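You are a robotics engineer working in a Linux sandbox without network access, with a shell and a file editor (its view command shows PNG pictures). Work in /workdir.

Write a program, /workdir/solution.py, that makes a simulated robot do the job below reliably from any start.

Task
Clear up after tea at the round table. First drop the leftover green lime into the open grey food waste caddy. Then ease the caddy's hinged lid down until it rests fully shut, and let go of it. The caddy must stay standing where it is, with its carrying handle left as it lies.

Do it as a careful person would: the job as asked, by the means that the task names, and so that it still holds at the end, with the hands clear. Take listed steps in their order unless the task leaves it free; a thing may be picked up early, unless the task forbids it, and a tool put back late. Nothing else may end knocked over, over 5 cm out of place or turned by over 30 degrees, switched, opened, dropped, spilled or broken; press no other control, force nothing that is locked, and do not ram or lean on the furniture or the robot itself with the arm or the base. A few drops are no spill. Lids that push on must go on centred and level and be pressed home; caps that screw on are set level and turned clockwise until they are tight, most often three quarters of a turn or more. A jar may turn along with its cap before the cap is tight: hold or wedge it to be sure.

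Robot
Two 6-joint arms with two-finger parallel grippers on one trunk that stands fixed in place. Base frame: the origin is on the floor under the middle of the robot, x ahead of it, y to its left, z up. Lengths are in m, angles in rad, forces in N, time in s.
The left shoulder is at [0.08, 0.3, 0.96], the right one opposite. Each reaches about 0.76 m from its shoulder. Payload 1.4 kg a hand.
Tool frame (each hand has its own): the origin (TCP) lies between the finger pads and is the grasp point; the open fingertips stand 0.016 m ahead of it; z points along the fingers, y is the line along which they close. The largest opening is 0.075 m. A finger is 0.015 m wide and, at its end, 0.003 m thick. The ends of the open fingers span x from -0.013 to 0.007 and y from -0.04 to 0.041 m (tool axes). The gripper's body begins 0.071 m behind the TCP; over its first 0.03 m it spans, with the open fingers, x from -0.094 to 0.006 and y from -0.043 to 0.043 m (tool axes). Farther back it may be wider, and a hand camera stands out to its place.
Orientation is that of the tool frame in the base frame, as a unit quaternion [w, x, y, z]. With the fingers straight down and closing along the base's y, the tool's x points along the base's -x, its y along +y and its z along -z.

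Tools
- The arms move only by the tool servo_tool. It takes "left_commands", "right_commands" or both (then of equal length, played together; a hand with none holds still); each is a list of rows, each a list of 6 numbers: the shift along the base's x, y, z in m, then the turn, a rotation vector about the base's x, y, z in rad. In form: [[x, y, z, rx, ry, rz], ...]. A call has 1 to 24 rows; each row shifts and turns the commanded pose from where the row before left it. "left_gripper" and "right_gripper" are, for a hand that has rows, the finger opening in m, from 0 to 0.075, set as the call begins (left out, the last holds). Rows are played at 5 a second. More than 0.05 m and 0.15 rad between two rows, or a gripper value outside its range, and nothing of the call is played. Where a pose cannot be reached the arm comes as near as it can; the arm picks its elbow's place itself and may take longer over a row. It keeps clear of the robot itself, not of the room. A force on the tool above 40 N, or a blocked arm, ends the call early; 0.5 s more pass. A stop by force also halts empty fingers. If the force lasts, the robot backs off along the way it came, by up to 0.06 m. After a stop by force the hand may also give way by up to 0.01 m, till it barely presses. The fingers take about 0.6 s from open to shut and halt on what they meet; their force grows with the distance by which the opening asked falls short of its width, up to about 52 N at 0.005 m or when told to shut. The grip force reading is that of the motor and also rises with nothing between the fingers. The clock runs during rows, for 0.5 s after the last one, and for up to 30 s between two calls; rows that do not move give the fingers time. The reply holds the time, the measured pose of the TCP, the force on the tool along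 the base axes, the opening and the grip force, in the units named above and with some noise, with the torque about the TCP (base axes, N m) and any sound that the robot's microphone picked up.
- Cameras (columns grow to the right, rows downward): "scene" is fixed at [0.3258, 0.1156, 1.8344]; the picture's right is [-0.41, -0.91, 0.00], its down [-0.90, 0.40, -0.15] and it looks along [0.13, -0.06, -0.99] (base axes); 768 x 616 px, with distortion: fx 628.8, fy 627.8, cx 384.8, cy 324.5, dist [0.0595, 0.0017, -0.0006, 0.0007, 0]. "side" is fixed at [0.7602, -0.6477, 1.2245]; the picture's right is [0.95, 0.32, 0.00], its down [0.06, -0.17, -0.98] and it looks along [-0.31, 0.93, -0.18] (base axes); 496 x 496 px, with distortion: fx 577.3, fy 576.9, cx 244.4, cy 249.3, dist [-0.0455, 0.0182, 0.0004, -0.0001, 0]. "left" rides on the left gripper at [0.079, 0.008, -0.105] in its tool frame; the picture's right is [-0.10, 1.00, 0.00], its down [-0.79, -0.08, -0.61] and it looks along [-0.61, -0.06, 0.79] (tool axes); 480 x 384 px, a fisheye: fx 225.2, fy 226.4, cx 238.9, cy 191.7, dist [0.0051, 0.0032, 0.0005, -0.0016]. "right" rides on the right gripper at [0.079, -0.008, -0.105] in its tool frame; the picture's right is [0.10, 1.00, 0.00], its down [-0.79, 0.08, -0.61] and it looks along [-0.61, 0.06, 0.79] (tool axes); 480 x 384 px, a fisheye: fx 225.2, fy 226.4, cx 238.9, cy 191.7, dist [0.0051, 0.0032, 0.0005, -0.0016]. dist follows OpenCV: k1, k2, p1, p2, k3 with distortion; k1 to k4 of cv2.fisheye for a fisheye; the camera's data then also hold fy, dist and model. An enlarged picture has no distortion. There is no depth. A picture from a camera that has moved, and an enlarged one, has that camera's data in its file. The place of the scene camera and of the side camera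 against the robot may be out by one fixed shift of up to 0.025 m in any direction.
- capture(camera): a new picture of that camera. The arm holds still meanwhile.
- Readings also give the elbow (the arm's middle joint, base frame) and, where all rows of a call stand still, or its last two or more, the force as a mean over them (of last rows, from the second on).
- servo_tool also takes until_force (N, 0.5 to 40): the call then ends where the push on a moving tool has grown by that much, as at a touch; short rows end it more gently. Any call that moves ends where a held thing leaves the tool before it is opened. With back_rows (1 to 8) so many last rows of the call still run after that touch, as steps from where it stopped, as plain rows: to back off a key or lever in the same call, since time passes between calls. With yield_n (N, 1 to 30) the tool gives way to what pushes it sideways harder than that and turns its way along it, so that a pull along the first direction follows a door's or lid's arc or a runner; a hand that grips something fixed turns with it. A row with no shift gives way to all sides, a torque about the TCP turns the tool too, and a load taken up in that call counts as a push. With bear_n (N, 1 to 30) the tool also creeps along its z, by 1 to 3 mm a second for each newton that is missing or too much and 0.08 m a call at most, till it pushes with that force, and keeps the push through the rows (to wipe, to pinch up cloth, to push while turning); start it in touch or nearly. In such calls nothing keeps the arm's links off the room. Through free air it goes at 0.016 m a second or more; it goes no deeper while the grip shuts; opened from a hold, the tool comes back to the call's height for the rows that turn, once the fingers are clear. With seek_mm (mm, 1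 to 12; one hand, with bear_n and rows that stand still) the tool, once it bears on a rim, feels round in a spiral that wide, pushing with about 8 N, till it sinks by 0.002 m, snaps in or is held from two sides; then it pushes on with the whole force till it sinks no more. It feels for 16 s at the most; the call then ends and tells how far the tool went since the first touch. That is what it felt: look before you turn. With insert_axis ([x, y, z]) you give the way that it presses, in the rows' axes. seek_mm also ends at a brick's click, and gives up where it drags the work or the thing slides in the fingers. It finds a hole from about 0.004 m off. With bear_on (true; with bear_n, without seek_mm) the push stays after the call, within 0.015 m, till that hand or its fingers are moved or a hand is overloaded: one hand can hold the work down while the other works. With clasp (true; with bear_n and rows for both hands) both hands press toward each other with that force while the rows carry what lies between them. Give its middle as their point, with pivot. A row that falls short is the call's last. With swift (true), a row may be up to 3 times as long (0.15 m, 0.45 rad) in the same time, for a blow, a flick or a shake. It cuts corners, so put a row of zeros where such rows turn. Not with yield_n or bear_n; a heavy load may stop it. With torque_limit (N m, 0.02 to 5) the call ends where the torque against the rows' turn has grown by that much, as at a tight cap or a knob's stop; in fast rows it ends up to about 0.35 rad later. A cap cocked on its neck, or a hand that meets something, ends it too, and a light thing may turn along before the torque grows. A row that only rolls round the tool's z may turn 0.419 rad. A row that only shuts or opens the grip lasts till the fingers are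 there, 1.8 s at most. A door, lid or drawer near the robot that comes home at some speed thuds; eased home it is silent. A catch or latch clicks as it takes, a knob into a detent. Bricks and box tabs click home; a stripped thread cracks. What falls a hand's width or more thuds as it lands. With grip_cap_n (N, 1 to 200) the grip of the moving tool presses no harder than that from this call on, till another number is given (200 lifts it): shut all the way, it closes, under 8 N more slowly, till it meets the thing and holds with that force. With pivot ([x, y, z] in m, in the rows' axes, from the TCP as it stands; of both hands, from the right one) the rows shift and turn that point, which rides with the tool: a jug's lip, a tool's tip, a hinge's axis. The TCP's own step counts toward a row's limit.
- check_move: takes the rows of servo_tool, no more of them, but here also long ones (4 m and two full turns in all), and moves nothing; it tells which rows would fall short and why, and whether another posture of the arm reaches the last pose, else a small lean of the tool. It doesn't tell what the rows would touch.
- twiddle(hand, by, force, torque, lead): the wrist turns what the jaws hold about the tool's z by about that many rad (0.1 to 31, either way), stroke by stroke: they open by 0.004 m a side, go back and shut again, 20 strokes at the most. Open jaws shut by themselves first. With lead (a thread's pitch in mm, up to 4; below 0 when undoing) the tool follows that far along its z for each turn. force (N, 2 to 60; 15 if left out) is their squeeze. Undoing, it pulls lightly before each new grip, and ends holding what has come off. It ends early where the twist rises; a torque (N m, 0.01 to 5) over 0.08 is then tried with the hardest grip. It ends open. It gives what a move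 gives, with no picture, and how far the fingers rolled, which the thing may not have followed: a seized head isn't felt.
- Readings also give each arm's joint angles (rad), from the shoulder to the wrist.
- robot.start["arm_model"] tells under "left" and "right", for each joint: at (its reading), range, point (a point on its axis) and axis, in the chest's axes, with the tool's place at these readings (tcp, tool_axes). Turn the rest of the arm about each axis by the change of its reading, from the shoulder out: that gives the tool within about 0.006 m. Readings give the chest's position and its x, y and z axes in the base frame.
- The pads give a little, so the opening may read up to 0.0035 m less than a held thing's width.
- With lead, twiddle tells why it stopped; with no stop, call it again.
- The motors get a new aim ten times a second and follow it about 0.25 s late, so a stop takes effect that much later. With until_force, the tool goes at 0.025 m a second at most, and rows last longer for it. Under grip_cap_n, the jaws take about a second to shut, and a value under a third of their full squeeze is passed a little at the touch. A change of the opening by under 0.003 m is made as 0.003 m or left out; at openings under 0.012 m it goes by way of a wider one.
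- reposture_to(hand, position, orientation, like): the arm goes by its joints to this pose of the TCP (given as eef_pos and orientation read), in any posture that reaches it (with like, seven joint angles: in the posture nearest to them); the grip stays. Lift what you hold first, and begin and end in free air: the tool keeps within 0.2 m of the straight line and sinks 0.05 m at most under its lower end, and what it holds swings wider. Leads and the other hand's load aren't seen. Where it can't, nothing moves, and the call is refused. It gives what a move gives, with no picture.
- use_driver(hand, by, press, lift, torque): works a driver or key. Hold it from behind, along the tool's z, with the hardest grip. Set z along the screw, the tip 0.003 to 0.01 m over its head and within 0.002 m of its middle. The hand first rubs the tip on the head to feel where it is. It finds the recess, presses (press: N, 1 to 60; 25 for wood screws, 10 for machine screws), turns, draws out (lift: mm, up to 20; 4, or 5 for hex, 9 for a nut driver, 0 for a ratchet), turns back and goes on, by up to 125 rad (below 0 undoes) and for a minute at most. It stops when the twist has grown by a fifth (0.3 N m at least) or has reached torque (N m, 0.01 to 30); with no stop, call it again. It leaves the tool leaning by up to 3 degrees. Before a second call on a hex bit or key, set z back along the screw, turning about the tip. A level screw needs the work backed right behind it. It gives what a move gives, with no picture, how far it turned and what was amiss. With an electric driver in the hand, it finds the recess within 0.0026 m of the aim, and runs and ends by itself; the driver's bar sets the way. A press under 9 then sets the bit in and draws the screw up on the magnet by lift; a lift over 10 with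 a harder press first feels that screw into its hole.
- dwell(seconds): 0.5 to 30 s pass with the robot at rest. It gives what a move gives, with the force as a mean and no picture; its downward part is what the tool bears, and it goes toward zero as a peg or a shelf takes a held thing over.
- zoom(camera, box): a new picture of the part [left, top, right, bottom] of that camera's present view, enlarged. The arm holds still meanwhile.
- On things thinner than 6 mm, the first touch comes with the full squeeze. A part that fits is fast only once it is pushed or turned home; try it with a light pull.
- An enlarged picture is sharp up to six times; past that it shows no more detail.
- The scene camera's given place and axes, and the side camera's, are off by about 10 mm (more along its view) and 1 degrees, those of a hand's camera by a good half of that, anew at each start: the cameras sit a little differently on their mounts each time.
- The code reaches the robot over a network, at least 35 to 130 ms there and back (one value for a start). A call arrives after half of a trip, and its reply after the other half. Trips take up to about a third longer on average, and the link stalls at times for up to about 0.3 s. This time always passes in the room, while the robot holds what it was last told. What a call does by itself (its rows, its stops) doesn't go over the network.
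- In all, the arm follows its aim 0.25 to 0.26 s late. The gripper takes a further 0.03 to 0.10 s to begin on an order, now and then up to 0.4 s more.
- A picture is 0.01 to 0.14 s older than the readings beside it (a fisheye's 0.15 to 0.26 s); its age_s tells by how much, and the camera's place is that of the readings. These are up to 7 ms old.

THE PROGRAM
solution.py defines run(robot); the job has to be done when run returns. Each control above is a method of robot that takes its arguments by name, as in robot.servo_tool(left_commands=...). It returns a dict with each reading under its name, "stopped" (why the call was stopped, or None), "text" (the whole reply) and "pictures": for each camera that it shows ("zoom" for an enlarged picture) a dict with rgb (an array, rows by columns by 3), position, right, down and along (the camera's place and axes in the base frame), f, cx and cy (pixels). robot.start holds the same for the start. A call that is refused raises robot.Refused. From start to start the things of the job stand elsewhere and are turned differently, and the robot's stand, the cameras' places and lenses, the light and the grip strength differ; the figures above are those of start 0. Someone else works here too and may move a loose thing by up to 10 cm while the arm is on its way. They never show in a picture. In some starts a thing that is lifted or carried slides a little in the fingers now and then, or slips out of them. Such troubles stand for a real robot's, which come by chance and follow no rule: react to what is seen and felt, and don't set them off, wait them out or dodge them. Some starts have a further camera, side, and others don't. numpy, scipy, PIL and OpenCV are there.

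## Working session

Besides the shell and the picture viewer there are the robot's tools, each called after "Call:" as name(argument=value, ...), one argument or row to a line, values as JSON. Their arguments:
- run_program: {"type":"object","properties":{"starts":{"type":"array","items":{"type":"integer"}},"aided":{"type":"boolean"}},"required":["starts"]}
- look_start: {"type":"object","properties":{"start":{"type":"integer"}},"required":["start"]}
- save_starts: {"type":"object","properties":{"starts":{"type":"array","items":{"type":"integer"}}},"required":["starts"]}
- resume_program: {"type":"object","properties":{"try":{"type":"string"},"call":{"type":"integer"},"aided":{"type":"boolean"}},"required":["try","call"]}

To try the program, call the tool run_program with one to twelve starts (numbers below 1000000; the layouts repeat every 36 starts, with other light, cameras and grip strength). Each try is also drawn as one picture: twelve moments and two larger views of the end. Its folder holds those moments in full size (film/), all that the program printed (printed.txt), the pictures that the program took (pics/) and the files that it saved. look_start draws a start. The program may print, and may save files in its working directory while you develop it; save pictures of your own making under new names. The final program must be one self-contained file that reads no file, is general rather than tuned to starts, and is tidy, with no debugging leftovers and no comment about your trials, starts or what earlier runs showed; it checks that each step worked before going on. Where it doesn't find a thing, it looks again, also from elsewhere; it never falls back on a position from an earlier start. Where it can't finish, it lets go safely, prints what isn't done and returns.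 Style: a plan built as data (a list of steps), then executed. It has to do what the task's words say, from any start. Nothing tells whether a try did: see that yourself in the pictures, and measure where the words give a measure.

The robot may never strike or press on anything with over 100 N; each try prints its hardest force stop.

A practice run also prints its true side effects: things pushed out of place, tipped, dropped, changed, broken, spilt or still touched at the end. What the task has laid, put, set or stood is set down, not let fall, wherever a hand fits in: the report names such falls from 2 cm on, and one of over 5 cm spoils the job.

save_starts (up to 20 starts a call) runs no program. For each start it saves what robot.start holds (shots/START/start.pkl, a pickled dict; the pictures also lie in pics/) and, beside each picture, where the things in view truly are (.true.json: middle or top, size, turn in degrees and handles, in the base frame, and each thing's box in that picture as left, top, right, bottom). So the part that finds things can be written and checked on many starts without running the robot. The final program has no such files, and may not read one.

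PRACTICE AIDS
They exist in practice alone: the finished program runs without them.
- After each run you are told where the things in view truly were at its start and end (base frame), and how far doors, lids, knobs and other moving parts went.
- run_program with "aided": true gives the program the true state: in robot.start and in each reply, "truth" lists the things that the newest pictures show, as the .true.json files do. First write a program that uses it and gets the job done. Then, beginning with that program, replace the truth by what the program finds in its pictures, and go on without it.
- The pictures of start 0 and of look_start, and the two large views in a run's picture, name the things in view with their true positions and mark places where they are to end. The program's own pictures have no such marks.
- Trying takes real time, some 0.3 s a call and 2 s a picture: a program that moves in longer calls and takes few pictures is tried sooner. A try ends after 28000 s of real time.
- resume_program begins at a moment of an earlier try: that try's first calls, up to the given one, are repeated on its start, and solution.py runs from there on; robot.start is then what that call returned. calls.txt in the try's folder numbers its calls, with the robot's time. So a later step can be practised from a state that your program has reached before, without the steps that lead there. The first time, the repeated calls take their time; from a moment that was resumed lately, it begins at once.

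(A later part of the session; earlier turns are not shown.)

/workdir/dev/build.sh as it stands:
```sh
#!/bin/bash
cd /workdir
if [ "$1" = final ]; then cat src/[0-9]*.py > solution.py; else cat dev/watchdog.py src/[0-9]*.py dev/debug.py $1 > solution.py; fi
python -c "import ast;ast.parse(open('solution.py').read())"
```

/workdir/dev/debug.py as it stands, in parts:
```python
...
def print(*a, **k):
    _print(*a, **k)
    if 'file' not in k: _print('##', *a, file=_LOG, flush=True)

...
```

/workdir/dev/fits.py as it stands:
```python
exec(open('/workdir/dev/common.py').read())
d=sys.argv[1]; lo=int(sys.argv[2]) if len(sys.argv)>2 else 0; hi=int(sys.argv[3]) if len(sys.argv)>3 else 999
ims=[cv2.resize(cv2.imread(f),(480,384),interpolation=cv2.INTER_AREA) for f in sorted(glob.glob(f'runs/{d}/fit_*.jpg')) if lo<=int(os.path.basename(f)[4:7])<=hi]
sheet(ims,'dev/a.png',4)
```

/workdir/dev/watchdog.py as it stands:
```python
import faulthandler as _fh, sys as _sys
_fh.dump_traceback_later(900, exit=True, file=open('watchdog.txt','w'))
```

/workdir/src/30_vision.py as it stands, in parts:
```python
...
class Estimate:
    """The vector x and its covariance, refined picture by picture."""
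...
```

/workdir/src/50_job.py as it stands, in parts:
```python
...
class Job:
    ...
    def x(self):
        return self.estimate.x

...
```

```bash
cd /workdir; python dev/summ.py 028 | cut -c1-420; echo; sed -n '/step take_lid/,/step press_lid/p' runs/028_start37/log.txt | cut -c1-150 | sed 's/\[0.56[0-9], -0.14.*//' | head -48
```

```text
start37 | s78 l58 r56 s78 l65 s78 l74 s78 s78 r57 r62 r43 r!36 r!39 s78 s78 s79 r72 r72 r59 r51 r57 s71 r62 s68 | lid 108.0 84.8 54.1 24.5 8.1 2.9 2.5 | Fz 3.1 | 27:drop_ thud; <Could not ease the lid down: the lid has stayed open.>; 77:ease_ caddy moved 2,0; 86:press click
start48 | s70 l69 r73 s70 r69 s71 r63 s77 s72 l81 l85 l69 l65 l72 s57 r88 s63 | lid 85.3 53.4 26.6 9.5 3.3 2.6 | Fz 3.5 | 27:drop_ thud; 52:ease_ caddy moved 2,-2; 66:press click
start53 | s76 l71 r71 s75 l81 s75 l!00 s77 s77 r59 r61 r66 r60 r64 s62 r90 s92 | lid 84.4 55.5 26.4 10.7 3.3 2.6 | Fz 2.7 | 27:drop_ caddy moved 1,-2; 27:drop_ thud; 64:press click
start75 | s62 l62 r68 s63 l74 s63 l65 s69 s61 r67 r64 r68 r61 r68 s58 r93 s59 | lid 86.6 57.9 27.2 11.3 2.9 2.6 | Fz 2.7 | 27:drop_ thud; 67:press click
start83 | s68 l!51 r69 s69 l64 s69 l57 s62 s66 l72 l71 l66 l48 l49 s65 l65 s61 | lid 86.0 58.2 23.4 7.8 2.9 2.6 | Fz 4.7 | 31:drop_ caddy moved 3,1; 31:drop_ thud; 65:press click
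start94 | s69 l75 r70 s70 l60 s71 l55 s69 s71 r78 r75 r65 r60 r57 s64 r66 s60 | lid 87.4 55.9 27.5 9.9 3.8 2.6 | Fz 4.8 | 27:drop_ caddy moved 2,0; 27:drop_ thud; 63:press click
start98 | s73 l!55 r!51 s73 l62 s74 l66 s77 s73 r65 r58 r67 r62 r58 s59 r93 s71 | lid 83.9 54.2 26.2 9.3 4.5 2.6 | Fz 2.4 | 28:drop_ thud; 65:press click
start101 | s67 l75 r67 s68 l69 s68 l!00 s69 s69 l60 l55 l69 l64 l56 s67 r90 s67 | lid 86.6 55.1 26.8 10.3 3.0 2.6 | Fz 2.6 | 27:drop_ thud; 66:press click
start111 | s73 l60 r55 s73 l46 s74 l54 s78 s74 r55 r51 r57 r64 r58 s74 r87 s76 | lid 85.7 56.6 27.2 11.4 3.3 2.6 | Fz 3.7 | 28:drop_ caddy moved 1,2; 28:drop_ thud; 62:press click
start232 | s80 l61 r!40 s79 l!00 s80 l!00 l62 s81 l71 s85 s80 l62 l59 l62 l60 l61 s72 l78 s89 | lid 85.0 56.0 26.4 11.4 3.1 2.6 | Fz 3.1 | 27:draw_ SHORT : row 1 (row 1: the arm can't take; 46:drop_ thud; 83:press click

## step take_lid
   plan left -inf [-0.652 -0.715  0.631 -0.523 -0.524  0.524  0.366 -0.087  0.121]
   plan right 0.77 [ 0.522 -0.063 -1.     0.198 -0.299 -0.078 -0.129  0.051  0.058]
33 t58.0 rows24 d[  50. -168.   54.] r [ 0.573 -0.358  1.037] op 0.075 Fz 0.4 lid 108.0 
      err [ 0.2 -2.7  2.4] [-0.4  0.4 -0.6 -1.1 -0.6  0.8]
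34 t58.0 scene r [ 0.573 -0.358  1.037] op 0.075 Fz 0.4 lid 108.0 
   fit scene caddy True match 0.78 n 267 lid 108.1 
36 t60.8 right r [ 0.573 -0.358  1.037] op 0.075 Fz 1.4 lid 108.0 
   fit right caddy True match 0.57 n 51 lid 108.1 tcp in caddy [166. 103. 325.] shift [-17.5 -16.2   2.6] sd [6.2 3.3 4.2]
37 t63.3 rows7 d[35.  8. -5.] r [ 0.61  -0.353  1.032] op 0.075 Fz -0.6 lid 108.0 
      err [ 1.6  0.5 -2.8] [ 0.1  0.4 -0.6  1.1 -0.1 -0. ]
39 t64.4 right r [ 0.61  -0.353  1.032] op 0.075 Fz -0.2 lid 108.0 
   fit right caddy False match 0.51 n 51 lid 108.1 tcp in caddy [142. 133. 321.] shift [ 1.  -0.6  0.7] sd [6.7 3.3 4.7]
   fit right caddy True match 0.62 n 51 lid 108.1 tcp in caddy [145. 133. 325.] shift [ 3.4 -0.1  4.5] sd [7.9 3.5 6.1]
40 t67.0 rows6 d[34. 32.  0.] r [ 0.642 -0.32   1.034] op 0.075 Fz -0.3 lid 108.0 
      err [-1.4  0.6  1.3] [-0.  -0.2  0.6 -1.2  0.   0.8]
41 t70.4 rows4 d[0. 0. 0.] r [ 0.644 -0.32   1.032] op 0.032 Fz -1.3 lid 108.0 
## step ease_lid
42 t74.5 rows16 d[-60.  33.  20.] r [ 0.587 -0.288  1.046] op 0.032 Fz -0.1 lid 108.0 
43 t78.1 rows15 d[-49.  28. -17.] r [ 0.539 -0.261  1.03 ] op 0.032 Fz -1.6 lid 108.0 
      err [-0.8  0.3 -0.1] [-0.1 -0.   0.  -0.1 -0.2  0.4]
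45 t79.3 right r [ 0.539 -0.261  1.03 ] op 0.032 Fz -1.4 lid 108.0 
   fit right caddy False match 0.43 n 139 lid 57.0 tcp in caddy [101.  26. 320.] shift [14.9 -6.1 -7.2] sd [7.3 4.4 6.2]
   fit right caddy False match 0.48 n 139 lid 57.0 tcp in caddy [101.  26. 320.] shift [14.9 -7.2 -7.8] sd [11.   8.8 13.6]
   fit right caddy True match 0.43 n 139 lid 57.0 tcp in caddy [116.  20. 312.] shift [14.9 -6.1 -7.2] sd [2.8 2.4 1.4]
46 t83.9 rows15 d[-37.  36. -46.] r [ 0.501 -0.223  0.988] op 0.032 Fz -1.2 lid 108.0 
      err [-0.   0.2  2.9] [-0.1 -0.4 -0.3  0.6 -0.4 -0.3]
48 t85.0 right r [ 0.501 -0.223  0.988] op 0.032 Fz -1.1 lid 108.0 
   fit right caddy False match 0.36 n 155 lid 27.6 tcp in caddy [101. -30. 271.] shift [ 1.5 -1.4  0.6] sd [3.6 3.5 3.7]
   fit right caddy False match 0.37 n 156 lid 27.9 tcp in caddy [101. -30. 271.] shift [ 2.3 -0.7  1.1] sd [ 8.1  8.8 12.1]
   fit right caddy False match 0.36 n 155 lid 27.6 tcp in caddy [101. -30. 271.] shift [ 1.5 -1.4  0.6] sd [3.6 3.5 3.7]
49 t89.1 rows12 d[-16.   8. -47.] r [ 0.483 -0.215  0.944] op 0.032 Fz 2.6 lid 108.0 
      err [-1.3 -1.3 -2.6] [-0.1 -0.1  0.4  0.4  0.4 -0.2]
51 t90.2 right r [ 0.483 -0.215  0.944] op 0.032 Fz 1.0 lid 108.0 
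   fit right caddy False match 0.39 n 139 lid 10.1 tcp in caddy [103. -47. 228.] shift [  2.6 -10.5   0.7] sd [4.1 4.1 4.2]
   fit right caddy False match 0.35 n 132 lid 11.4 tcp in caddy [103. -47. 228.] shift [ -7.3 -15.9  -4.8] sd [ 8.2  9.3 11.9]
   fit right caddy False match 0.39 n 139 lid 10.1 tcp in caddy [103. -47. 228.] shift [  2.6 -10.5   0.7] sd [4.1 4.1 4.2]
52 t94.2 rows12 d[ -3.   4. -15.] r [ 0.481 -0.211  0.929] op 0.032 Fz 2.7 lid 108.0 
      err [1.  1.6 1.2] [ 0.1  0.2 -0.4 -0.2 -0.3  0.3]
53 t96.9 rows10 d[-29. -43.  16.] r [ 0.452 -0.254  0.941] op 0.032 Fz -3.0 lid 108.0 
      err [-1.1 -0.3  1.5] [-0.  -0.7  0.3  0.6  0.1 -0.5]
54 t96.9 scene r [ 0.452 -0.254  0.941] op 0.032 Fz -3.0 lid 108.0 
   fit scene caddy True match 0.78 n 267 lid 108.2 
## Could not ease the lid down: the lid has stayed open.
55 t101.0 rows7 d[-29. -42.   4.] r [ 0.422 -0.295  0.945] op 0.032 Fz -2.2 lid 108.0 
      err [-0.8  1.4 -0.3] [ 0.1  1.   0.6 -3.6 -0.2  2.1]
## step take_lid
56 t101.0 scene r [ 0.422 -0.295  0.945] op 0.032 Fz -2.2 lid 108.0 
```

```bash
cd /workdir; python dev/fits.py 028_start37 36 66; ls runs/028_start37/fit*
```

```text
runs/028_start37/fit_007_scene.jpg
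runs/028_start37/fit_009_left.jpg
runs/028_start37/fit_009_right.jpg
runs/028_start37/fit_010_scene.jpg
runs/028_start37/fit_016_left.jpg
runs/028_start37/fit_017_scene.jpg
runs/028_start37/fit_021_left.jpg
runs/028_start37/fit_026_scene.jpg
runs/028_start37/fit_034_scene.jpg
runs/028_start37/fit_036_right.jpg
runs/028_start37/fit_039_right.jpg
runs/028_start37/fit_045_right.jpg
runs/028_start37/fit_048_right.jpg
runs/028_start37/fit_051_right.jpg
runs/028_start37/fit_054_scene.jpg
runs/028_start37/fit_056_scene.jpg
runs/028_start37/fit_059_scene.jpg
runs/028_start37/fit_061_right.jpg
runs/028_start37/fit_064_right.jpg
runs/028_start37/fit_070_right.jpg
runs/028_start37/fit_073_right.jpg
runs/028_start37/fit_076_right.jpg
runs/028_start37/fit_079_scene.jpg
runs/028_start37/fit_083_right.jpg
runs/028_start37/fit_089_scene.jpg
```

View /workdir/dev/a.png

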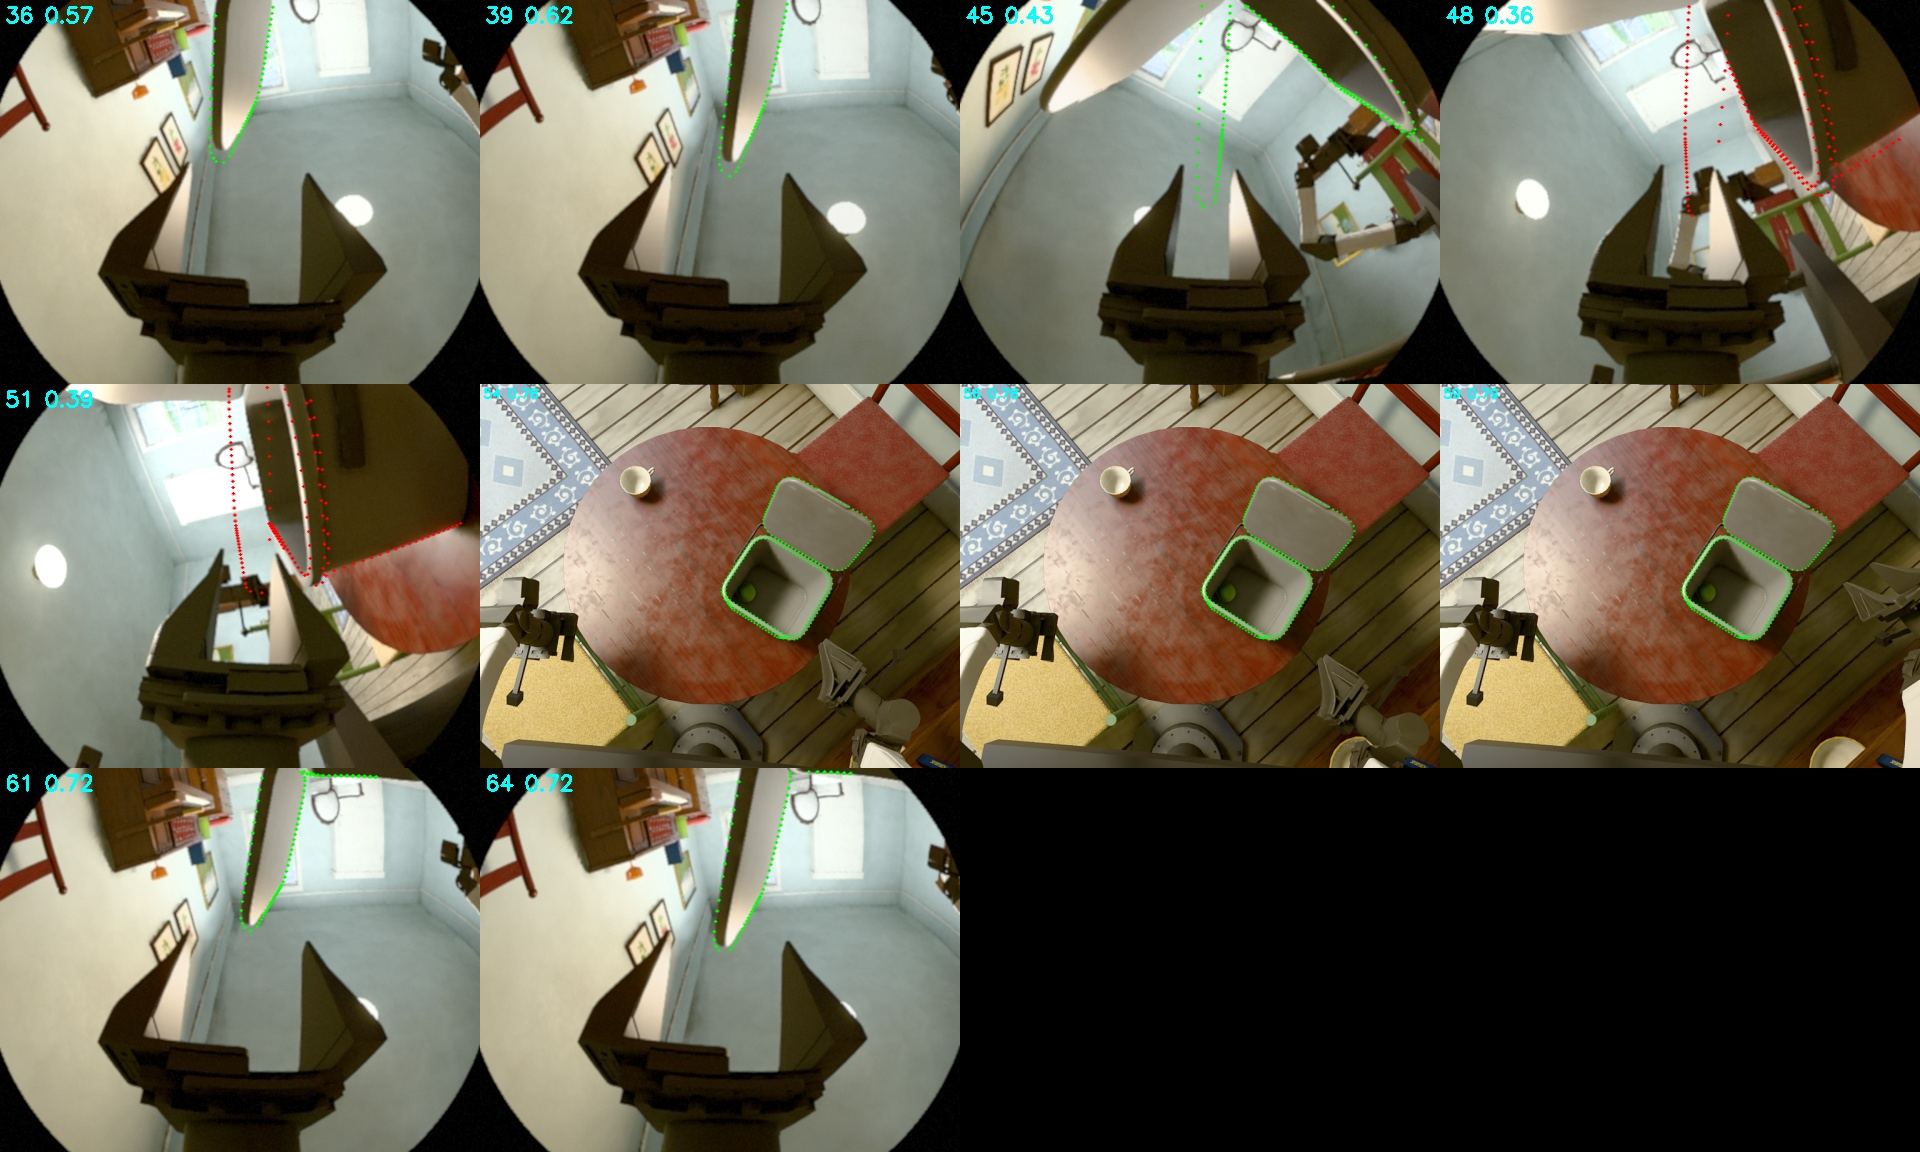

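```bash
cd /workdir; cat >> dev/debug.py <<'EOF'

_STEP = ['']
_log0 = _log
def _log(*a):
    if a and a[0] == '## step': _STEP[0] = a[1]
    _log0(*a)
_cc = Estimate.check_caddy
def _k(self, view, *a, **k):
    x0, c0 = self.x.copy(), self.cov.copy(); ok = _cc(self, view, *a, **k)
    _pickle.dump(dict(step=_STEP[0], x0=x0, cov0=c0, x=self.x.copy(), cov=self.cov.copy(), name=view.name, lens=view.lens, mount=view.mount, joints=view.joints, opening=view.opening, ok=ok), open('chk_%03d_%s.pkl' % (_N[0], view.name), 'wb'))
    return ok
Estimate.check_caddy = _k
EOF
dev/build.sh; python - <<'EOF'
import re,glob
rows=[]
for f in sorted(glob.glob('/workdir/runs/0[12][0-9]_start*/log.txt')):
    if int(f.split('/')[-2][:3]) not in (15,21,22,23,25,26,28): continue
    t=open(f).read()
    if '## step take_lid' not in t or '## step ease_lid' not in t: continue
    a=t.split('## step take_lid')[1]; take,ease=a.split('## step ease_lid')[:2] if '## step ease_lid' in a else (a,'')
    P=r'fit (?:left|right) caddy True match ([\d.]+) n (\d+).*shift \[(.*?)\] sd \[(.*?)\]'
    T=re.findall(P,take); E=re.findall(P,ease)
    if T and E:
        nrm=lambda s:sum(float(v)**2 for v in s.split())**.5
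        rows.append((nrm(E[0][2]),f.split('/')[-2],[(m[0],m[1],round(nrm(m[2])),round(nrm(m[3]),1)) for m in T]))
rows.sort(reverse=True); print(len(rows))
for r in rows[:14]: print('%.1f'%r[0],*r[1:])
print('few points'); 
for r in rows:
    if int(r[2][-1][1])<75: print('%.1f'%r[0],*r[1:])
EOF
```

```text
49
17.6 028_start37 [('0.57', '51', 24, 8.2), ('0.62', '51', 6, 10.6)]
16.1 021_start17 [('0.63', '200', 10, 3.5), ('0.57', '181', 1, 3.4)]
13.5 021_start12 [('0.59', '52', 11, 5.6), ('0.71', '51', 6, 6.8)]
11.7 022_start67 [('0.64', '149', 6, 3.9), ('0.55', '134', 1, 3.8)]
10.5 028_start53 [('0.59', '180', 7, 4.6), ('0.61', '172', 3, 5.1)]
7.8 026_start105 [('0.61', '107', 7, 4.6), ('0.59', '96', 1, 4.5)]
7.5 023_start52 [('0.57', '247', 16, 3.8), ('0.58', '248', 2, 2.8)]
7.5 022_start59 [('0.61', '213', 3, 2.6), ('0.61', '203', 1, 2.1)]
7.4 021_start19 [('0.58', '120', 3, 4.6), ('0.58', '96', 2, 4.0)]
7.2 022_start58 [('0.83', '67', 19, 5.3), ('0.92', '80', 3, 4.6)]
6.6 025_start124 [('0.67', '149', 5, 4.6), ('0.62', '141', 2, 3.6)]
6.3 026_start76 [('0.72', '127', 5, 4.2), ('0.75', '127', 3, 3.7)]
6.2 021_start13 [('0.75', '68', 5, 3.7), ('0.79', '56', 1, 3.6)]
6.1 021_start46 [('0.64', '156', 6, 4.4), ('0.60', '144', 1, 4.3)]
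few points
17.6 028_start37 [('0.57', '51', 24, 8.2), ('0.62', '51', 6, 10.6)]
13.5 021_start12 [('0.59', '52', 11, 5.6), ('0.71', '51', 6, 6.8)]
6.2 021_start13 [('0.75', '68', 5, 3.7), ('0.79', '56', 1, 3.6)]
5.4 028_start48 [('0.81', '48', 3, 6.1), ('0.85', '47', 1, 5.8)]
3.4 022_start60 [('0.74', '50', 4, 5.1), ('0.81', '52', 1, 4.9)]
0.4 021_start8 [('0.91', '73', 8, 4.4), ('0.91', '59', 2, 3.8)]
```

Call:
run_program(
  starts=[37,12,17,53,67,60,109,84],
  aided=true,
)

```text
start 37: the program ran to its end; ended at 144 s after 78 calls; force stops 0; side effects: none; picture: runs/029_start37/film.png
truly, at the start (base frame, m): lime middle [0.472, 0.072, 0.744], turned 65.0 degrees; food waste caddy middle [0.565, -0.146, 0.819], turned -117.0 degrees; food waste caddy lid middle [0.681, -0.207, 1.004], turned to 108.0 degrees (shut 0.0, open 108.0); food waste caddy handle middle [0.648, -0.19, 0.878], turned to -94.0 degrees (shut -94.0, open 94.0); cornflower teacup middle [0.778, -0.259, 0.754], turned -59.0 degrees
truly, at the end (base frame, m): lime middle [0.621, -0.153, 0.749], turned 151.0 degrees; food waste caddy middle [0.577, -0.145, 0.819], turned -116.0 degrees; food waste caddy lid middle [0.576, -0.144, 0.92], turned to -0.0 degrees (shut 0.0, open 108.0); food waste caddy handle middle [0.661, -0.185, 0.878], turned to -94.0 degrees (shut -94.0, open 94.0); cloth-bound book middle [0.057, -0.627, 1.0], turned 134.0 degrees; cloth-bound book middle [0.024, -0.594, 0.995], turned 137.0 degrees; cloth-bound book middle [0.087, -0.66, 1.006], turned 134.0 degrees; cloth-bound book middle [0.121, -0.691, 1.011], turned 134.0 degrees; cloth-bound book middle [0.153, -0.724, 1.017], turned 135.0 degrees; cornflower teacup middle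 [0.778, -0.259, 0.754], turned -59.0 degrees
truly, parts that move: food waste caddy lid turns from 0 (shut) to 108 (open) degrees: 108 at the start, -0 to 108 on the way, -0 at the end; food waste caddy handle turns from -94 (shut) to 94 (open) degrees: -94 at the start, -94 to -94 on the way, -94 at the end
Could not pick up the lime: things are no longer where they were.
Could not drop the lime into the caddy: the lime has slipped out.
The lime is in the caddy, and the lid is shut.

start 12: the program ran to its end; ended at 134 s after 67 calls; force stops 0; side effects: none; picture: runs/029_start12/film.png
truly, at the start (base frame, m): lime middle [0.371, 0.047, 0.744], turned -56.0 degrees; food waste caddy middle [0.56, -0.137, 0.819], turned -78.0 degrees; food waste caddy lid middle [0.688, -0.11, 1.004], turned to 108.0 degrees (shut 0.0, open 108.0); food waste caddy handle middle [0.652, -0.118, 0.878], turned to -94.0 degrees (shut -94.0, open 94.0); cornflower teacup middle [0.8, -0.206, 0.754], turned -59.0 degrees
truly, at the end (base frame, m): lime middle [0.605, -0.124, 0.751], turned -75.0 degrees; food waste caddy middle [0.561, -0.137, 0.819], turned -78.0 degrees; food waste caddy lid middle [0.56, -0.137, 0.92], turned to -0.0 degrees (shut 0.0, open 108.0); food waste caddy handle middle [0.653, -0.118, 0.878], turned to -94.0 degrees (shut -94.0, open 94.0); cloth-bound book middle [0.059, -0.63, 0.995], turned 137.0 degrees; cloth-bound book middle [0.092, -0.662, 1.0], turned 134.0 degrees; cloth-bound book middle [0.122, -0.695, 1.006], turned 134.0 degrees; cloth-bound book middle [0.156, -0.727, 1.011], turned 134.0 degrees
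truly, parts that move: food waste caddy lid turns from 0 (shut) to 108 (open) degrees: 108 at the start, -0 to 108 on the way, -0 at the end; food waste caddy handle turns from -94 (shut) to 94 (open) degrees: -94 at the start, -94 to -94 on the way, -94 at the end
The lime is in the caddy, and the lid is shut.

start 17: the program ran to its end; ended at 130 s after 64 calls; force stops 0; side effects: none; picture: runs/029_start17/film.png
truly, at the start (base frame, m): lime middle [0.451, 0.07, 0.744], turned -42.0 degrees; food waste caddy middle [0.593, -0.155, 0.819], turned 16.0 degrees; food waste caddy lid middle [0.558, -0.029, 1.004], turned to 108.0 degrees (shut 0.0, open 108.0); food waste caddy handle middle [0.568, -0.065, 0.878], turned to -94.0 degrees (shut -94.0, open 94.0); cornflower teacup middle [0.784, -0.265, 0.754], turned -59.0 degrees
truly, at the end (base frame, m): lime middle [0.641, -0.104, 0.749], turned 45.0 degrees; food waste caddy middle [0.593, -0.145, 0.819], turned 13.0 degrees; food waste caddy lid middle [0.593, -0.146, 0.92], turned to -0.0 degrees (shut 0.0, open 108.0); food waste caddy handle middle [0.572, -0.054, 0.878], turned to -94.0 degrees (shut -94.0, open 94.0); cloth-bound book middle [0.057, -0.627, 1.0], turned 134.0 degrees; cloth-bound book middle [0.087, -0.66, 1.006], turned 134.0 degrees; cloth-bound book middle [0.024, -0.594, 0.995], turned 137.0 degrees
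truly, parts that move: food waste caddy lid turns from 0 (shut) to 108 (open) degrees: 108 at the start, -0 to 108 on the way, -0 at the end; food waste caddy handle turns from -94 (shut) to 94 (open) degrees: -94 at the start, -94 to -94 on the way, -94 at the end
The lime is in the caddy, and the lid is shut.

start 53: the program ran to its end; ended at 138 s after 67 calls; force stops 0; side effects: none; picture: runs/029_start53/film.png
truly, at the start (base frame, m): lime middle [0.451, 0.07, 0.744], turned -42.0 degrees; food waste caddy middle [0.593, -0.155, 0.819], turned 16.0 degrees; food waste caddy lid middle [0.558, -0.029, 1.004], turned to 108.0 degrees (shut 0.0, open 108.0); food waste caddy handle middle [0.568, -0.065, 0.878], turned to -94.0 degrees (shut -94.0, open 94.0); cornflower teacup middle [0.784, -0.265, 0.754], turned -59.0 degrees
truly, at the end (base frame, m): lime middle [0.567, -0.217, 0.749], turned 90.0 degrees; food waste caddy middle [0.594, -0.157, 0.819], turned 16.0 degrees; food waste caddy lid middle [0.594, -0.158, 0.92], turned to -0.0 degrees (shut 0.0, open 108.0); food waste caddy handle middle [0.568, -0.067, 0.878], turned to -94.0 degrees (shut -94.0, open 94.0); cloth-bound book middle [0.057, -0.627, 1.0], turned 134.0 degrees; cloth-bound book middle [0.024, -0.594, 0.995], turned 137.0 degrees; cloth-bound book middle [0.087, -0.66, 1.006], turned 134.0 degrees
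truly, parts that move: food waste caddy lid turns from 0 (shut) to 108 (open) degrees: 108 at the start, -0 to 108 on the way, -0 at the end; food waste caddy handle turns from -94 (shut) to 94 (open) degrees: -94 at the start, -94 to -94 on the way, -94 at the end
The lime is in the caddy, and the lid is shut.

start 67: the program ran to its end; ended at 131 s after 63 calls; force stops 0; side effects: none; picture: runs/029_start67/film.png
truly, at the start (base frame, m): lime middle [0.411, 0.013, 0.744], turned 136.0 degrees; food waste caddy middle [0.532, -0.106, 0.819], turned -44.0 degrees; food waste caddy lid middle [0.622, -0.012, 1.004], turned to 108.0 degrees (shut 0.0, open 108.0); cornflower teacup middle [0.679, -0.256, 0.754], turned -59.0 degrees; food waste caddy handle middle [0.597, -0.039, 0.878], turned to -94.0 degrees (shut -94.0, open 94.0)
truly, at the end (base frame, m): lime middle [0.529, -0.17, 0.749], turned 121.0 degrees; food waste caddy middle [0.535, -0.11, 0.819], turned -43.0 degrees; food waste caddy lid middle [0.534, -0.111, 0.92], turned to -0.0 degrees (shut 0.0, open 108.0); cornflower teacup middle [0.679, -0.256, 0.754], turned -59.0 degrees; food waste caddy handle middle [0.599, -0.041, 0.878], turned to -94.0 degrees (shut -94.0, open 94.0); cloth-bound book middle [0.057, -0.627, 1.0], turned 134.0 degrees; cloth-bound book middle [0.024, -0.594, 0.995], turned 137.0 degrees; cloth-bound book middle [0.087, -0.66, 1.006], turned 134.0 degrees; cloth-bound book middle [0.121, -0.691, 1.011], turned 134.0 degrees; cloth-bound book middle [0.153, -0.724, 1.017], turned 135.0 degrees
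truly, parts that move: food waste caddy lid turns from 0 (shut) to 108 (open) degrees: 108 at the start, -0 to 108 on the way, -0 at the end; food waste caddy handle turns from -94 (shut) to 94 (open) degrees: -94 at the start, -94 to -94 on the way, -94 at the end
The lime is in the caddy, and the lid is shut.

start 60: the program ran to its end; ended at 113 s after 60 calls; force stops 0; side effects: none; picture: runs/029_start60/film.png
truly, at the start (base frame, m): lime middle [0.367, 0.101, 0.744], turned -151.0 degrees; food waste caddy middle [0.472, -0.057, 0.819], turned -94.0 degrees; food waste caddy lid middle [0.602, -0.065, 1.004], turned to 108.0 degrees (shut 0.0, open 108.0); cornflower teacup middle [0.624, -0.24, 0.754], turned -59.0 degrees; food waste caddy handle middle [0.566, -0.063, 0.878], turned to -94.0 degrees (shut -94.0, open 94.0)
truly, at the end (base frame, m): lime middle [0.513, -0.052, 0.748], turned 122.0 degrees; food waste caddy middle [0.474, -0.057, 0.819], turned -94.0 degrees; food waste caddy lid middle [0.473, -0.057, 0.92], turned to -0.0 degrees (shut 0.0, open 108.0); cornflower teacup middle [0.624, -0.24, 0.754], turned -59.0 degrees; food waste caddy handle middle [0.567, -0.063, 0.878], turned to -94.0 degrees (shut -94.0, open 94.0); cloth-bound book middle [0.052, -0.624, 1.006], turned 134.0 degrees; cloth-bound book middle [0.086, -0.656, 1.011], turned 134.0 degrees; cloth-bound book middle [0.021, -0.592, 1.0], turned 134.0 degrees; cloth-bound book middle [0.118, -0.688, 1.017], turned 135.0 degrees; cloth-bound book middle [-0.012, -0.559, 0.995], turned 137.0 degrees; cloth-bound book middle [0.15, -0.722, 1.022], turned 136.0 degrees; cloth-bound book middle [0.182, -0.754, 0.995], turned 133.0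 degrees
truly, parts that move: food waste caddy lid turns from 0 (shut) to 108 (open) degrees: 108 at the start, -0 to 108 on the way, -0 at the end; food waste caddy handle turns from -94 (shut) to 94 (open) degrees: -94 at the start, -94 to -94 on the way, -94 at the end
The lime is in the caddy, and the lid is shut.

start 109: the program ran to its end; ended at 115 s after 61 calls; force stops 0; side effects: none; picture: runs/029_start109/film.png
truly, at the start (base frame, m): lime middle [0.472, 0.072, 0.744], turned 65.0 degrees; food waste caddy middle [0.565, -0.146, 0.819], turned -117.0 degrees; food waste caddy lid middle [0.681, -0.207, 1.004], turned to 108.0 degrees (shut 0.0, open 108.0); food waste caddy handle middle [0.648, -0.19, 0.878], turned to -94.0 degrees (shut -94.0, open 94.0); cornflower teacup middle [0.778, -0.259, 0.754], turned -59.0 degrees
truly, at the end (base frame, m): lime middle [0.623, -0.104, 0.749], turned 162.0 degrees; food waste caddy middle [0.565, -0.146, 0.819], turned -117.0 degrees; food waste caddy lid middle [0.564, -0.146, 0.92], turned to -0.0 degrees (shut 0.0, open 108.0); food waste caddy handle middle [0.648, -0.19, 0.878], turned to -94.0 degrees (shut -94.0, open 94.0); cloth-bound book middle [0.057, -0.627, 1.0], turned 134.0 degrees; cloth-bound book middle [0.087, -0.66, 1.006], turned 134.0 degrees; cloth-bound book middle [0.024, -0.594, 0.995], turned 137.0 degrees; cloth-bound book middle [0.121, -0.691, 1.011], turned 134.0 degrees; cloth-bound book middle [0.153, -0.724, 1.017], turned 135.0 degrees; cornflower teacup middle [0.778, -0.259, 0.754], turned -59.0 degrees
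truly, parts that move: food waste caddy lid turns from 0 (shut) to 108 (open) degrees: 108 at the start, -0 to 108 on the way, -0 at the end; food waste caddy handle turns from -94 (shut) to 94 (open) degrees: -94 at the start, -94 to -94 on the way, -94 at the end
The lime is in the caddy, and the lid is shut.

start 84: the program ran to its end; ended at 144 s after 69 calls; force stops 0; side effects: none; picture: runs/029_start84/film.png
truly, at the start (base frame, m): lime middle [0.371, 0.047, 0.744], turned -56.0 degrees; food waste caddy middle [0.56, -0.137, 0.819], turned -78.0 degrees; food waste caddy lid middle [0.688, -0.11, 1.004], turned to 108.0 degrees (shut 0.0, open 108.0); food waste caddy handle middle [0.652, -0.118, 0.878], turned to -94.0 degrees (shut -94.0, open 94.0); cornflower teacup middle [0.8, -0.206, 0.754], turned -59.0 degrees
truly, at the end (base frame, m): lime middle [0.597, -0.128, 0.751], turned -62.0 degrees; food waste caddy middle [0.561, -0.136, 0.819], turned -78.0 degrees; food waste caddy lid middle [0.56, -0.137, 0.92], turned to -0.0 degrees (shut 0.0, open 108.0); food waste caddy handle middle [0.653, -0.118, 0.878], turned to -94.0 degrees (shut -94.0, open 94.0); cloth-bound book middle [0.059, -0.63, 0.995], turned 137.0 degrees; cloth-bound book middle [0.092, -0.662, 1.0], turned 134.0 degrees; cloth-bound book middle [0.122, -0.695, 1.006], turned 134.0 degrees; cloth-bound book middle [0.156, -0.727, 1.011], turned 134.0 degrees
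truly, parts that move: food waste caddy lid turns from 0 (shut) to 108 (open) degrees: 108 at the start, -0 to 108 on the way, -0 at the end; food waste caddy handle turns from -94 (shut) to 94 (open) degrees: -94 at the start, -94 to -94 on the way, -94 at the end
The lime is in the caddy, and the lid is shut.
```

```bash
cd /workdir; python dev/summ.py 029 | cut -c1-520; echo; sed -n '/step pick_up/,/step check_lime/p' runs/029_start37/log.txt | grep -v "err\|plan" | cut -c1-165 | sed 's/lid 108.0 //; s/tcp in caddy//' | head -75
```

```text
start12 | s73 l72 r70 s75 r70 s76 r74 s76 s76 l55 l68 l59 l72 l71 s72 r81 s78 | lid 85.7 54.7 25.8 10.2 3.4 2.6 | Fz 2.6 | 27:drop_ thud; 64:press click
start17 | s66 l!58 r73 s66 r67 s67 r69 s69 s64 r58 r58 r49 r!39 r47 s67 r89 s71 | lid 85.0 55.8 24.5 11.2 2.5 | Fz 2.7 | 27:drop_ caddy moved 1,3; 27:drop_ thud; 45:ease_ caddy moved -2,5; 51:ease_ caddy moved 1,2; 61:press click
start37 | s78 l58 r57 s78 r57 s77 r63 s78 r78 s83 s79 r64 r69 r!40 r45 r!22 s74 l60 s70 | lid 86.5 54.6 25.6 8.9 2.8 2.5 | Fz 3.4 | <Could not pick up the lime: things are no longer where they were.>; 35:drop_ thud stopped in row 12 (right hand): the; <Could not drop the lime into the caddy: the lime has slipped out.>; 63:ease_ caddy moved 11,2; 75:press click
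start53 | s76 l72 r70 s75 l79 s75 l!00 s77 s76 r61 r57 r62 r61 r63 s61 r79 s92 | lid 84.7 55.7 26.5 11.2 3.0 2.6 | Fz 4.1 | 27:drop_ caddy moved 1,-2; 27:drop_ thud; 64:press click
start60 | s66 l65 r67 s67 l58 s65 l69 s64 s69 l79 l85 l78 l67 l66 s60 l79 s63 | lid 85.2 55.7 25.6 10.2 3.5 2.5 | Fz 3.5 | 27:drop_ caddy moved 2,0; 27:drop_ thud; 57:press click
start67 | s67 l73 r66 s68 r55 s69 r!41 s70 s69 l58 l59 l58 l70 l59 s66 l69 s65 | lid 84.0 53.1 25.4 9.0 3.0 2.6 | Fz 2.6 | 27:drop_ caddy moved -1,-2; 27:drop_ thud; 49:ease_ caddy moved 2,-1; 60:press click
start84 | s69 l75 r72 s70 r62 s71 r73 s72 s73 l87 l88 l73 l67 l74 s69 r86 s72 | lid 86.0 54.5 27.3 10.0 3.3 2.6 | Fz 2.8 | 27:drop_ thud; 66:press click
start109 | s78 l57 r57 s78 l80 s77 l86 s75 s77 r74 r66 r77 r57 r63 s73 r77 s76 | lid 83.1 53.6 24.9 9.8 3.2 2.6 | Fz 3.4 | 27:drop_ thud; 58:press click

## step pick_up_lime
13 t17.9 rows16 d[ 76. 385. -80.] r [0.428 0.031 0.808] op 0.075 Fz 0.5 [0.565, -0.146, 0.819] [0.472, 0.072, 0.744]   
15 t19.1 right r [0.428 0.031 0.808] op 0.075 Fz 0.8 [0.565, -0.146, 0.819] [0.472, 0.072, 0.744]   
16 t19.1 scene r [0.428 0.031 0.808] op 0.075 Fz 0.8 [0.565, -0.146, 0.819] [0.472, 0.072, 0.744]   
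   lime scene False [0.463 0.08  0.747] []
   fit right caddy True match 0.57 n 33 lid 108.2  [-105. -192.   91.] shift [-1.  -6.2 -5. ] sd [3.  1.6 1.7]
   lime right True [0.49  0.095 0.747] [(0.037, 0.67), (0.1, 0.75), (0.031, 0.38)]
## Could not pick up the lime: things are no longer where they were.
## step survey_table
17 t19.1 scene r [0.428 0.031 0.808] op 0.075 Fz 0.8 [0.565, -0.146, 0.819] [0.472, 0.072, 0.744]   
   fit scene caddy True match 0.77 n 267 lid 108.1 
18 t19.1 scene r [0.428 0.031 0.808] op 0.075 Fz 0.8 [0.565, -0.146, 0.819] [0.472, 0.072, 0.744]   
19 t19.1 scene r [0.428 0.031 0.808] op 0.075 Fz 0.8 [0.565, -0.146, 0.819] [0.472, 0.072, 0.744]   
   lime scene False [0.49  0.095 0.747] []
20 t25.9 rows14 d[  52. -144.  170.] r [ 0.482 -0.11   0.97 ] op 0.075 Fz 0.9 [0.565, -0.146, 0.819] [0.472, 0.072, 0.744]   
22 t27.0 right r [ 0.482 -0.11   0.97 ] op 0.075 Fz 0.7 [0.565, -0.146, 0.819] [0.472, 0.072, 0.744]   
   lime right True [0.474 0.076 0.747] [(0.068, 0.4), (0.056, 0.9), (0.031, 0.76), (0.036, 0.6)]
## step draw_lime_near
## step pick_up_lime
23 t32.8 rows15 d[ -41.  146. -166.] r [0.443 0.037 0.817] op 0.075 Fz 1.0 [0.565, -0.146, 0.819] [0.472, 0.072, 0.744]   
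25 t34.0 right r [0.443 0.037 0.817] op 0.075 Fz 0.5 [0.565, -0.146, 0.819] [0.472, 0.072, 0.744]   
26 t34.0 scene r [0.443 0.037 0.817] op 0.075 Fz 0.5 [0.565, -0.146, 0.819] [0.472, 0.072, 0.744]   
   lime scene False [0.474 0.076 0.747] []
   fit right caddy False match 0.50 n 36 lid 108.1  [-117. -182.   99.] shift [ 1.3  1.8 -2.1] sd [6.6 7.6 8. ]
   fit right caddy True match 0.63 n 35 lid 108.1  [-109. -187.   84.] shift [  7.9  -5.7 -14.9] sd [4.2 4.3 5.8]
   lime right True [0.465 0.072 0.747] [(0.105, 0.77), (0.023, 0.59)]
27 t34.0 scene r [0.443 0.037 0.817] op 0.075 Fz 0.5 [0.565, -0.146, 0.819] [0.472, 0.072, 0.744]   
   fit scene caddy True match 0.78 n 267 lid 108.1 
28 t38.5 rows7 d[ 16.  15. -21.] r [0.458 0.049 0.792] op 0.075 Fz -0.1 [0.565, -0.146, 0.819] [0.472, 0.072, 0.744]   
30 t39.6 right r [0.457 0.049 0.792] op 0.075 Fz 0.5 [0.565, -0.146, 0.819] [0.472, 0.072, 0.744]   
31 t39.6 scene r [0.457 0.049 0.792] op 0.075 Fz 0.5 [0.565, -0.146, 0.819] [0.472, 0.072, 0.744]   
   lime scene False [0.465 0.072 0.747] []
   fit right caddy True match 0.78 n 26 lid 108.1  [-124. -178.   59.] shift [ 1.8  2.2 -0.7] sd [3.8 4.4 5.1]
   lime right True [0.467 0.072 0.747] [(0.121, 0.77)]
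32 t42.6 rows8 d[ 11.  12. -37.] r [0.468 0.06  0.756] op 0.075 Fz 0.9 [0.565, -0.146, 0.819] [0.472, 0.072, 0.744]   
33 t46.1 rows7 d[0. 0. 0.] r [0.47  0.062 0.756] op 0.0476 Fz 0.7 [0.565, -0.146, 0.819] [0.472, 0.072, 0.744]   
34 t48.6 rows7 d[-28. -30.  82.] r [0.439 0.03  0.826] op 0.0454 Fz -2.0 [0.565, -0.146, 0.819] [0.441, 0.045, 0.812]   
## step drop_lime
35 t52.6 rows13 d[ 112. -175.   82.] r [ 0.553 -0.14   0.926] op 0.0226 Fz -3.6 [0.566, -0.147, 0.819] [0.612, -0.164, 0.75] thud stopped in row 12 (right 
## Could not drop the lime into the caddy: the lime has slipped out.
## step survey_table
36 t52.6 scene r [ 0.553 -0.14   0.926] op 0.0226 Fz -3.6 [0.566, -0.147, 0.819] [0.612, -0.164, 0.75]   
   fit scene caddy True match 0.83 n 154 lid 108.1 
37 t52.6 scene r [ 0.553 -0.14   0.926] op 0.0226 Fz -3.6 [0.566, -0.147, 0.819] [0.612, -0.164, 0.75]   
38 t52.6 scene r [ 0.553 -0.14   0.926] op 0.0226 Fz -3.6 [0.566, -0.147, 0.819] [0.612, -0.164, 0.75]   
   lime scene False [0.467 0.071 0.747] []
39 t58.7 rows18 d[-64.  38.  66.] r [ 0.491 -0.102  0.985] op 0.0 Fz -0.6 [0.566, -0.147, 0.819] [0.612, -0.164, 0.75]   
41 t59.9 right r [ 0.491 -0.102  0.986] op 0.0 Fz -1.1 [0.566, -0.147, 0.819] [0.612, -0.164, 0.75]   
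   lime right True [ 0.602 -0.154  0.748] [(0.041, 0.42), (0.028, 0.82), (0.038, 0.6), (0.074, 0.9)]
## step draw_lime_near
## step pick_up_lime
## step drop_lime
## step check_lime
```

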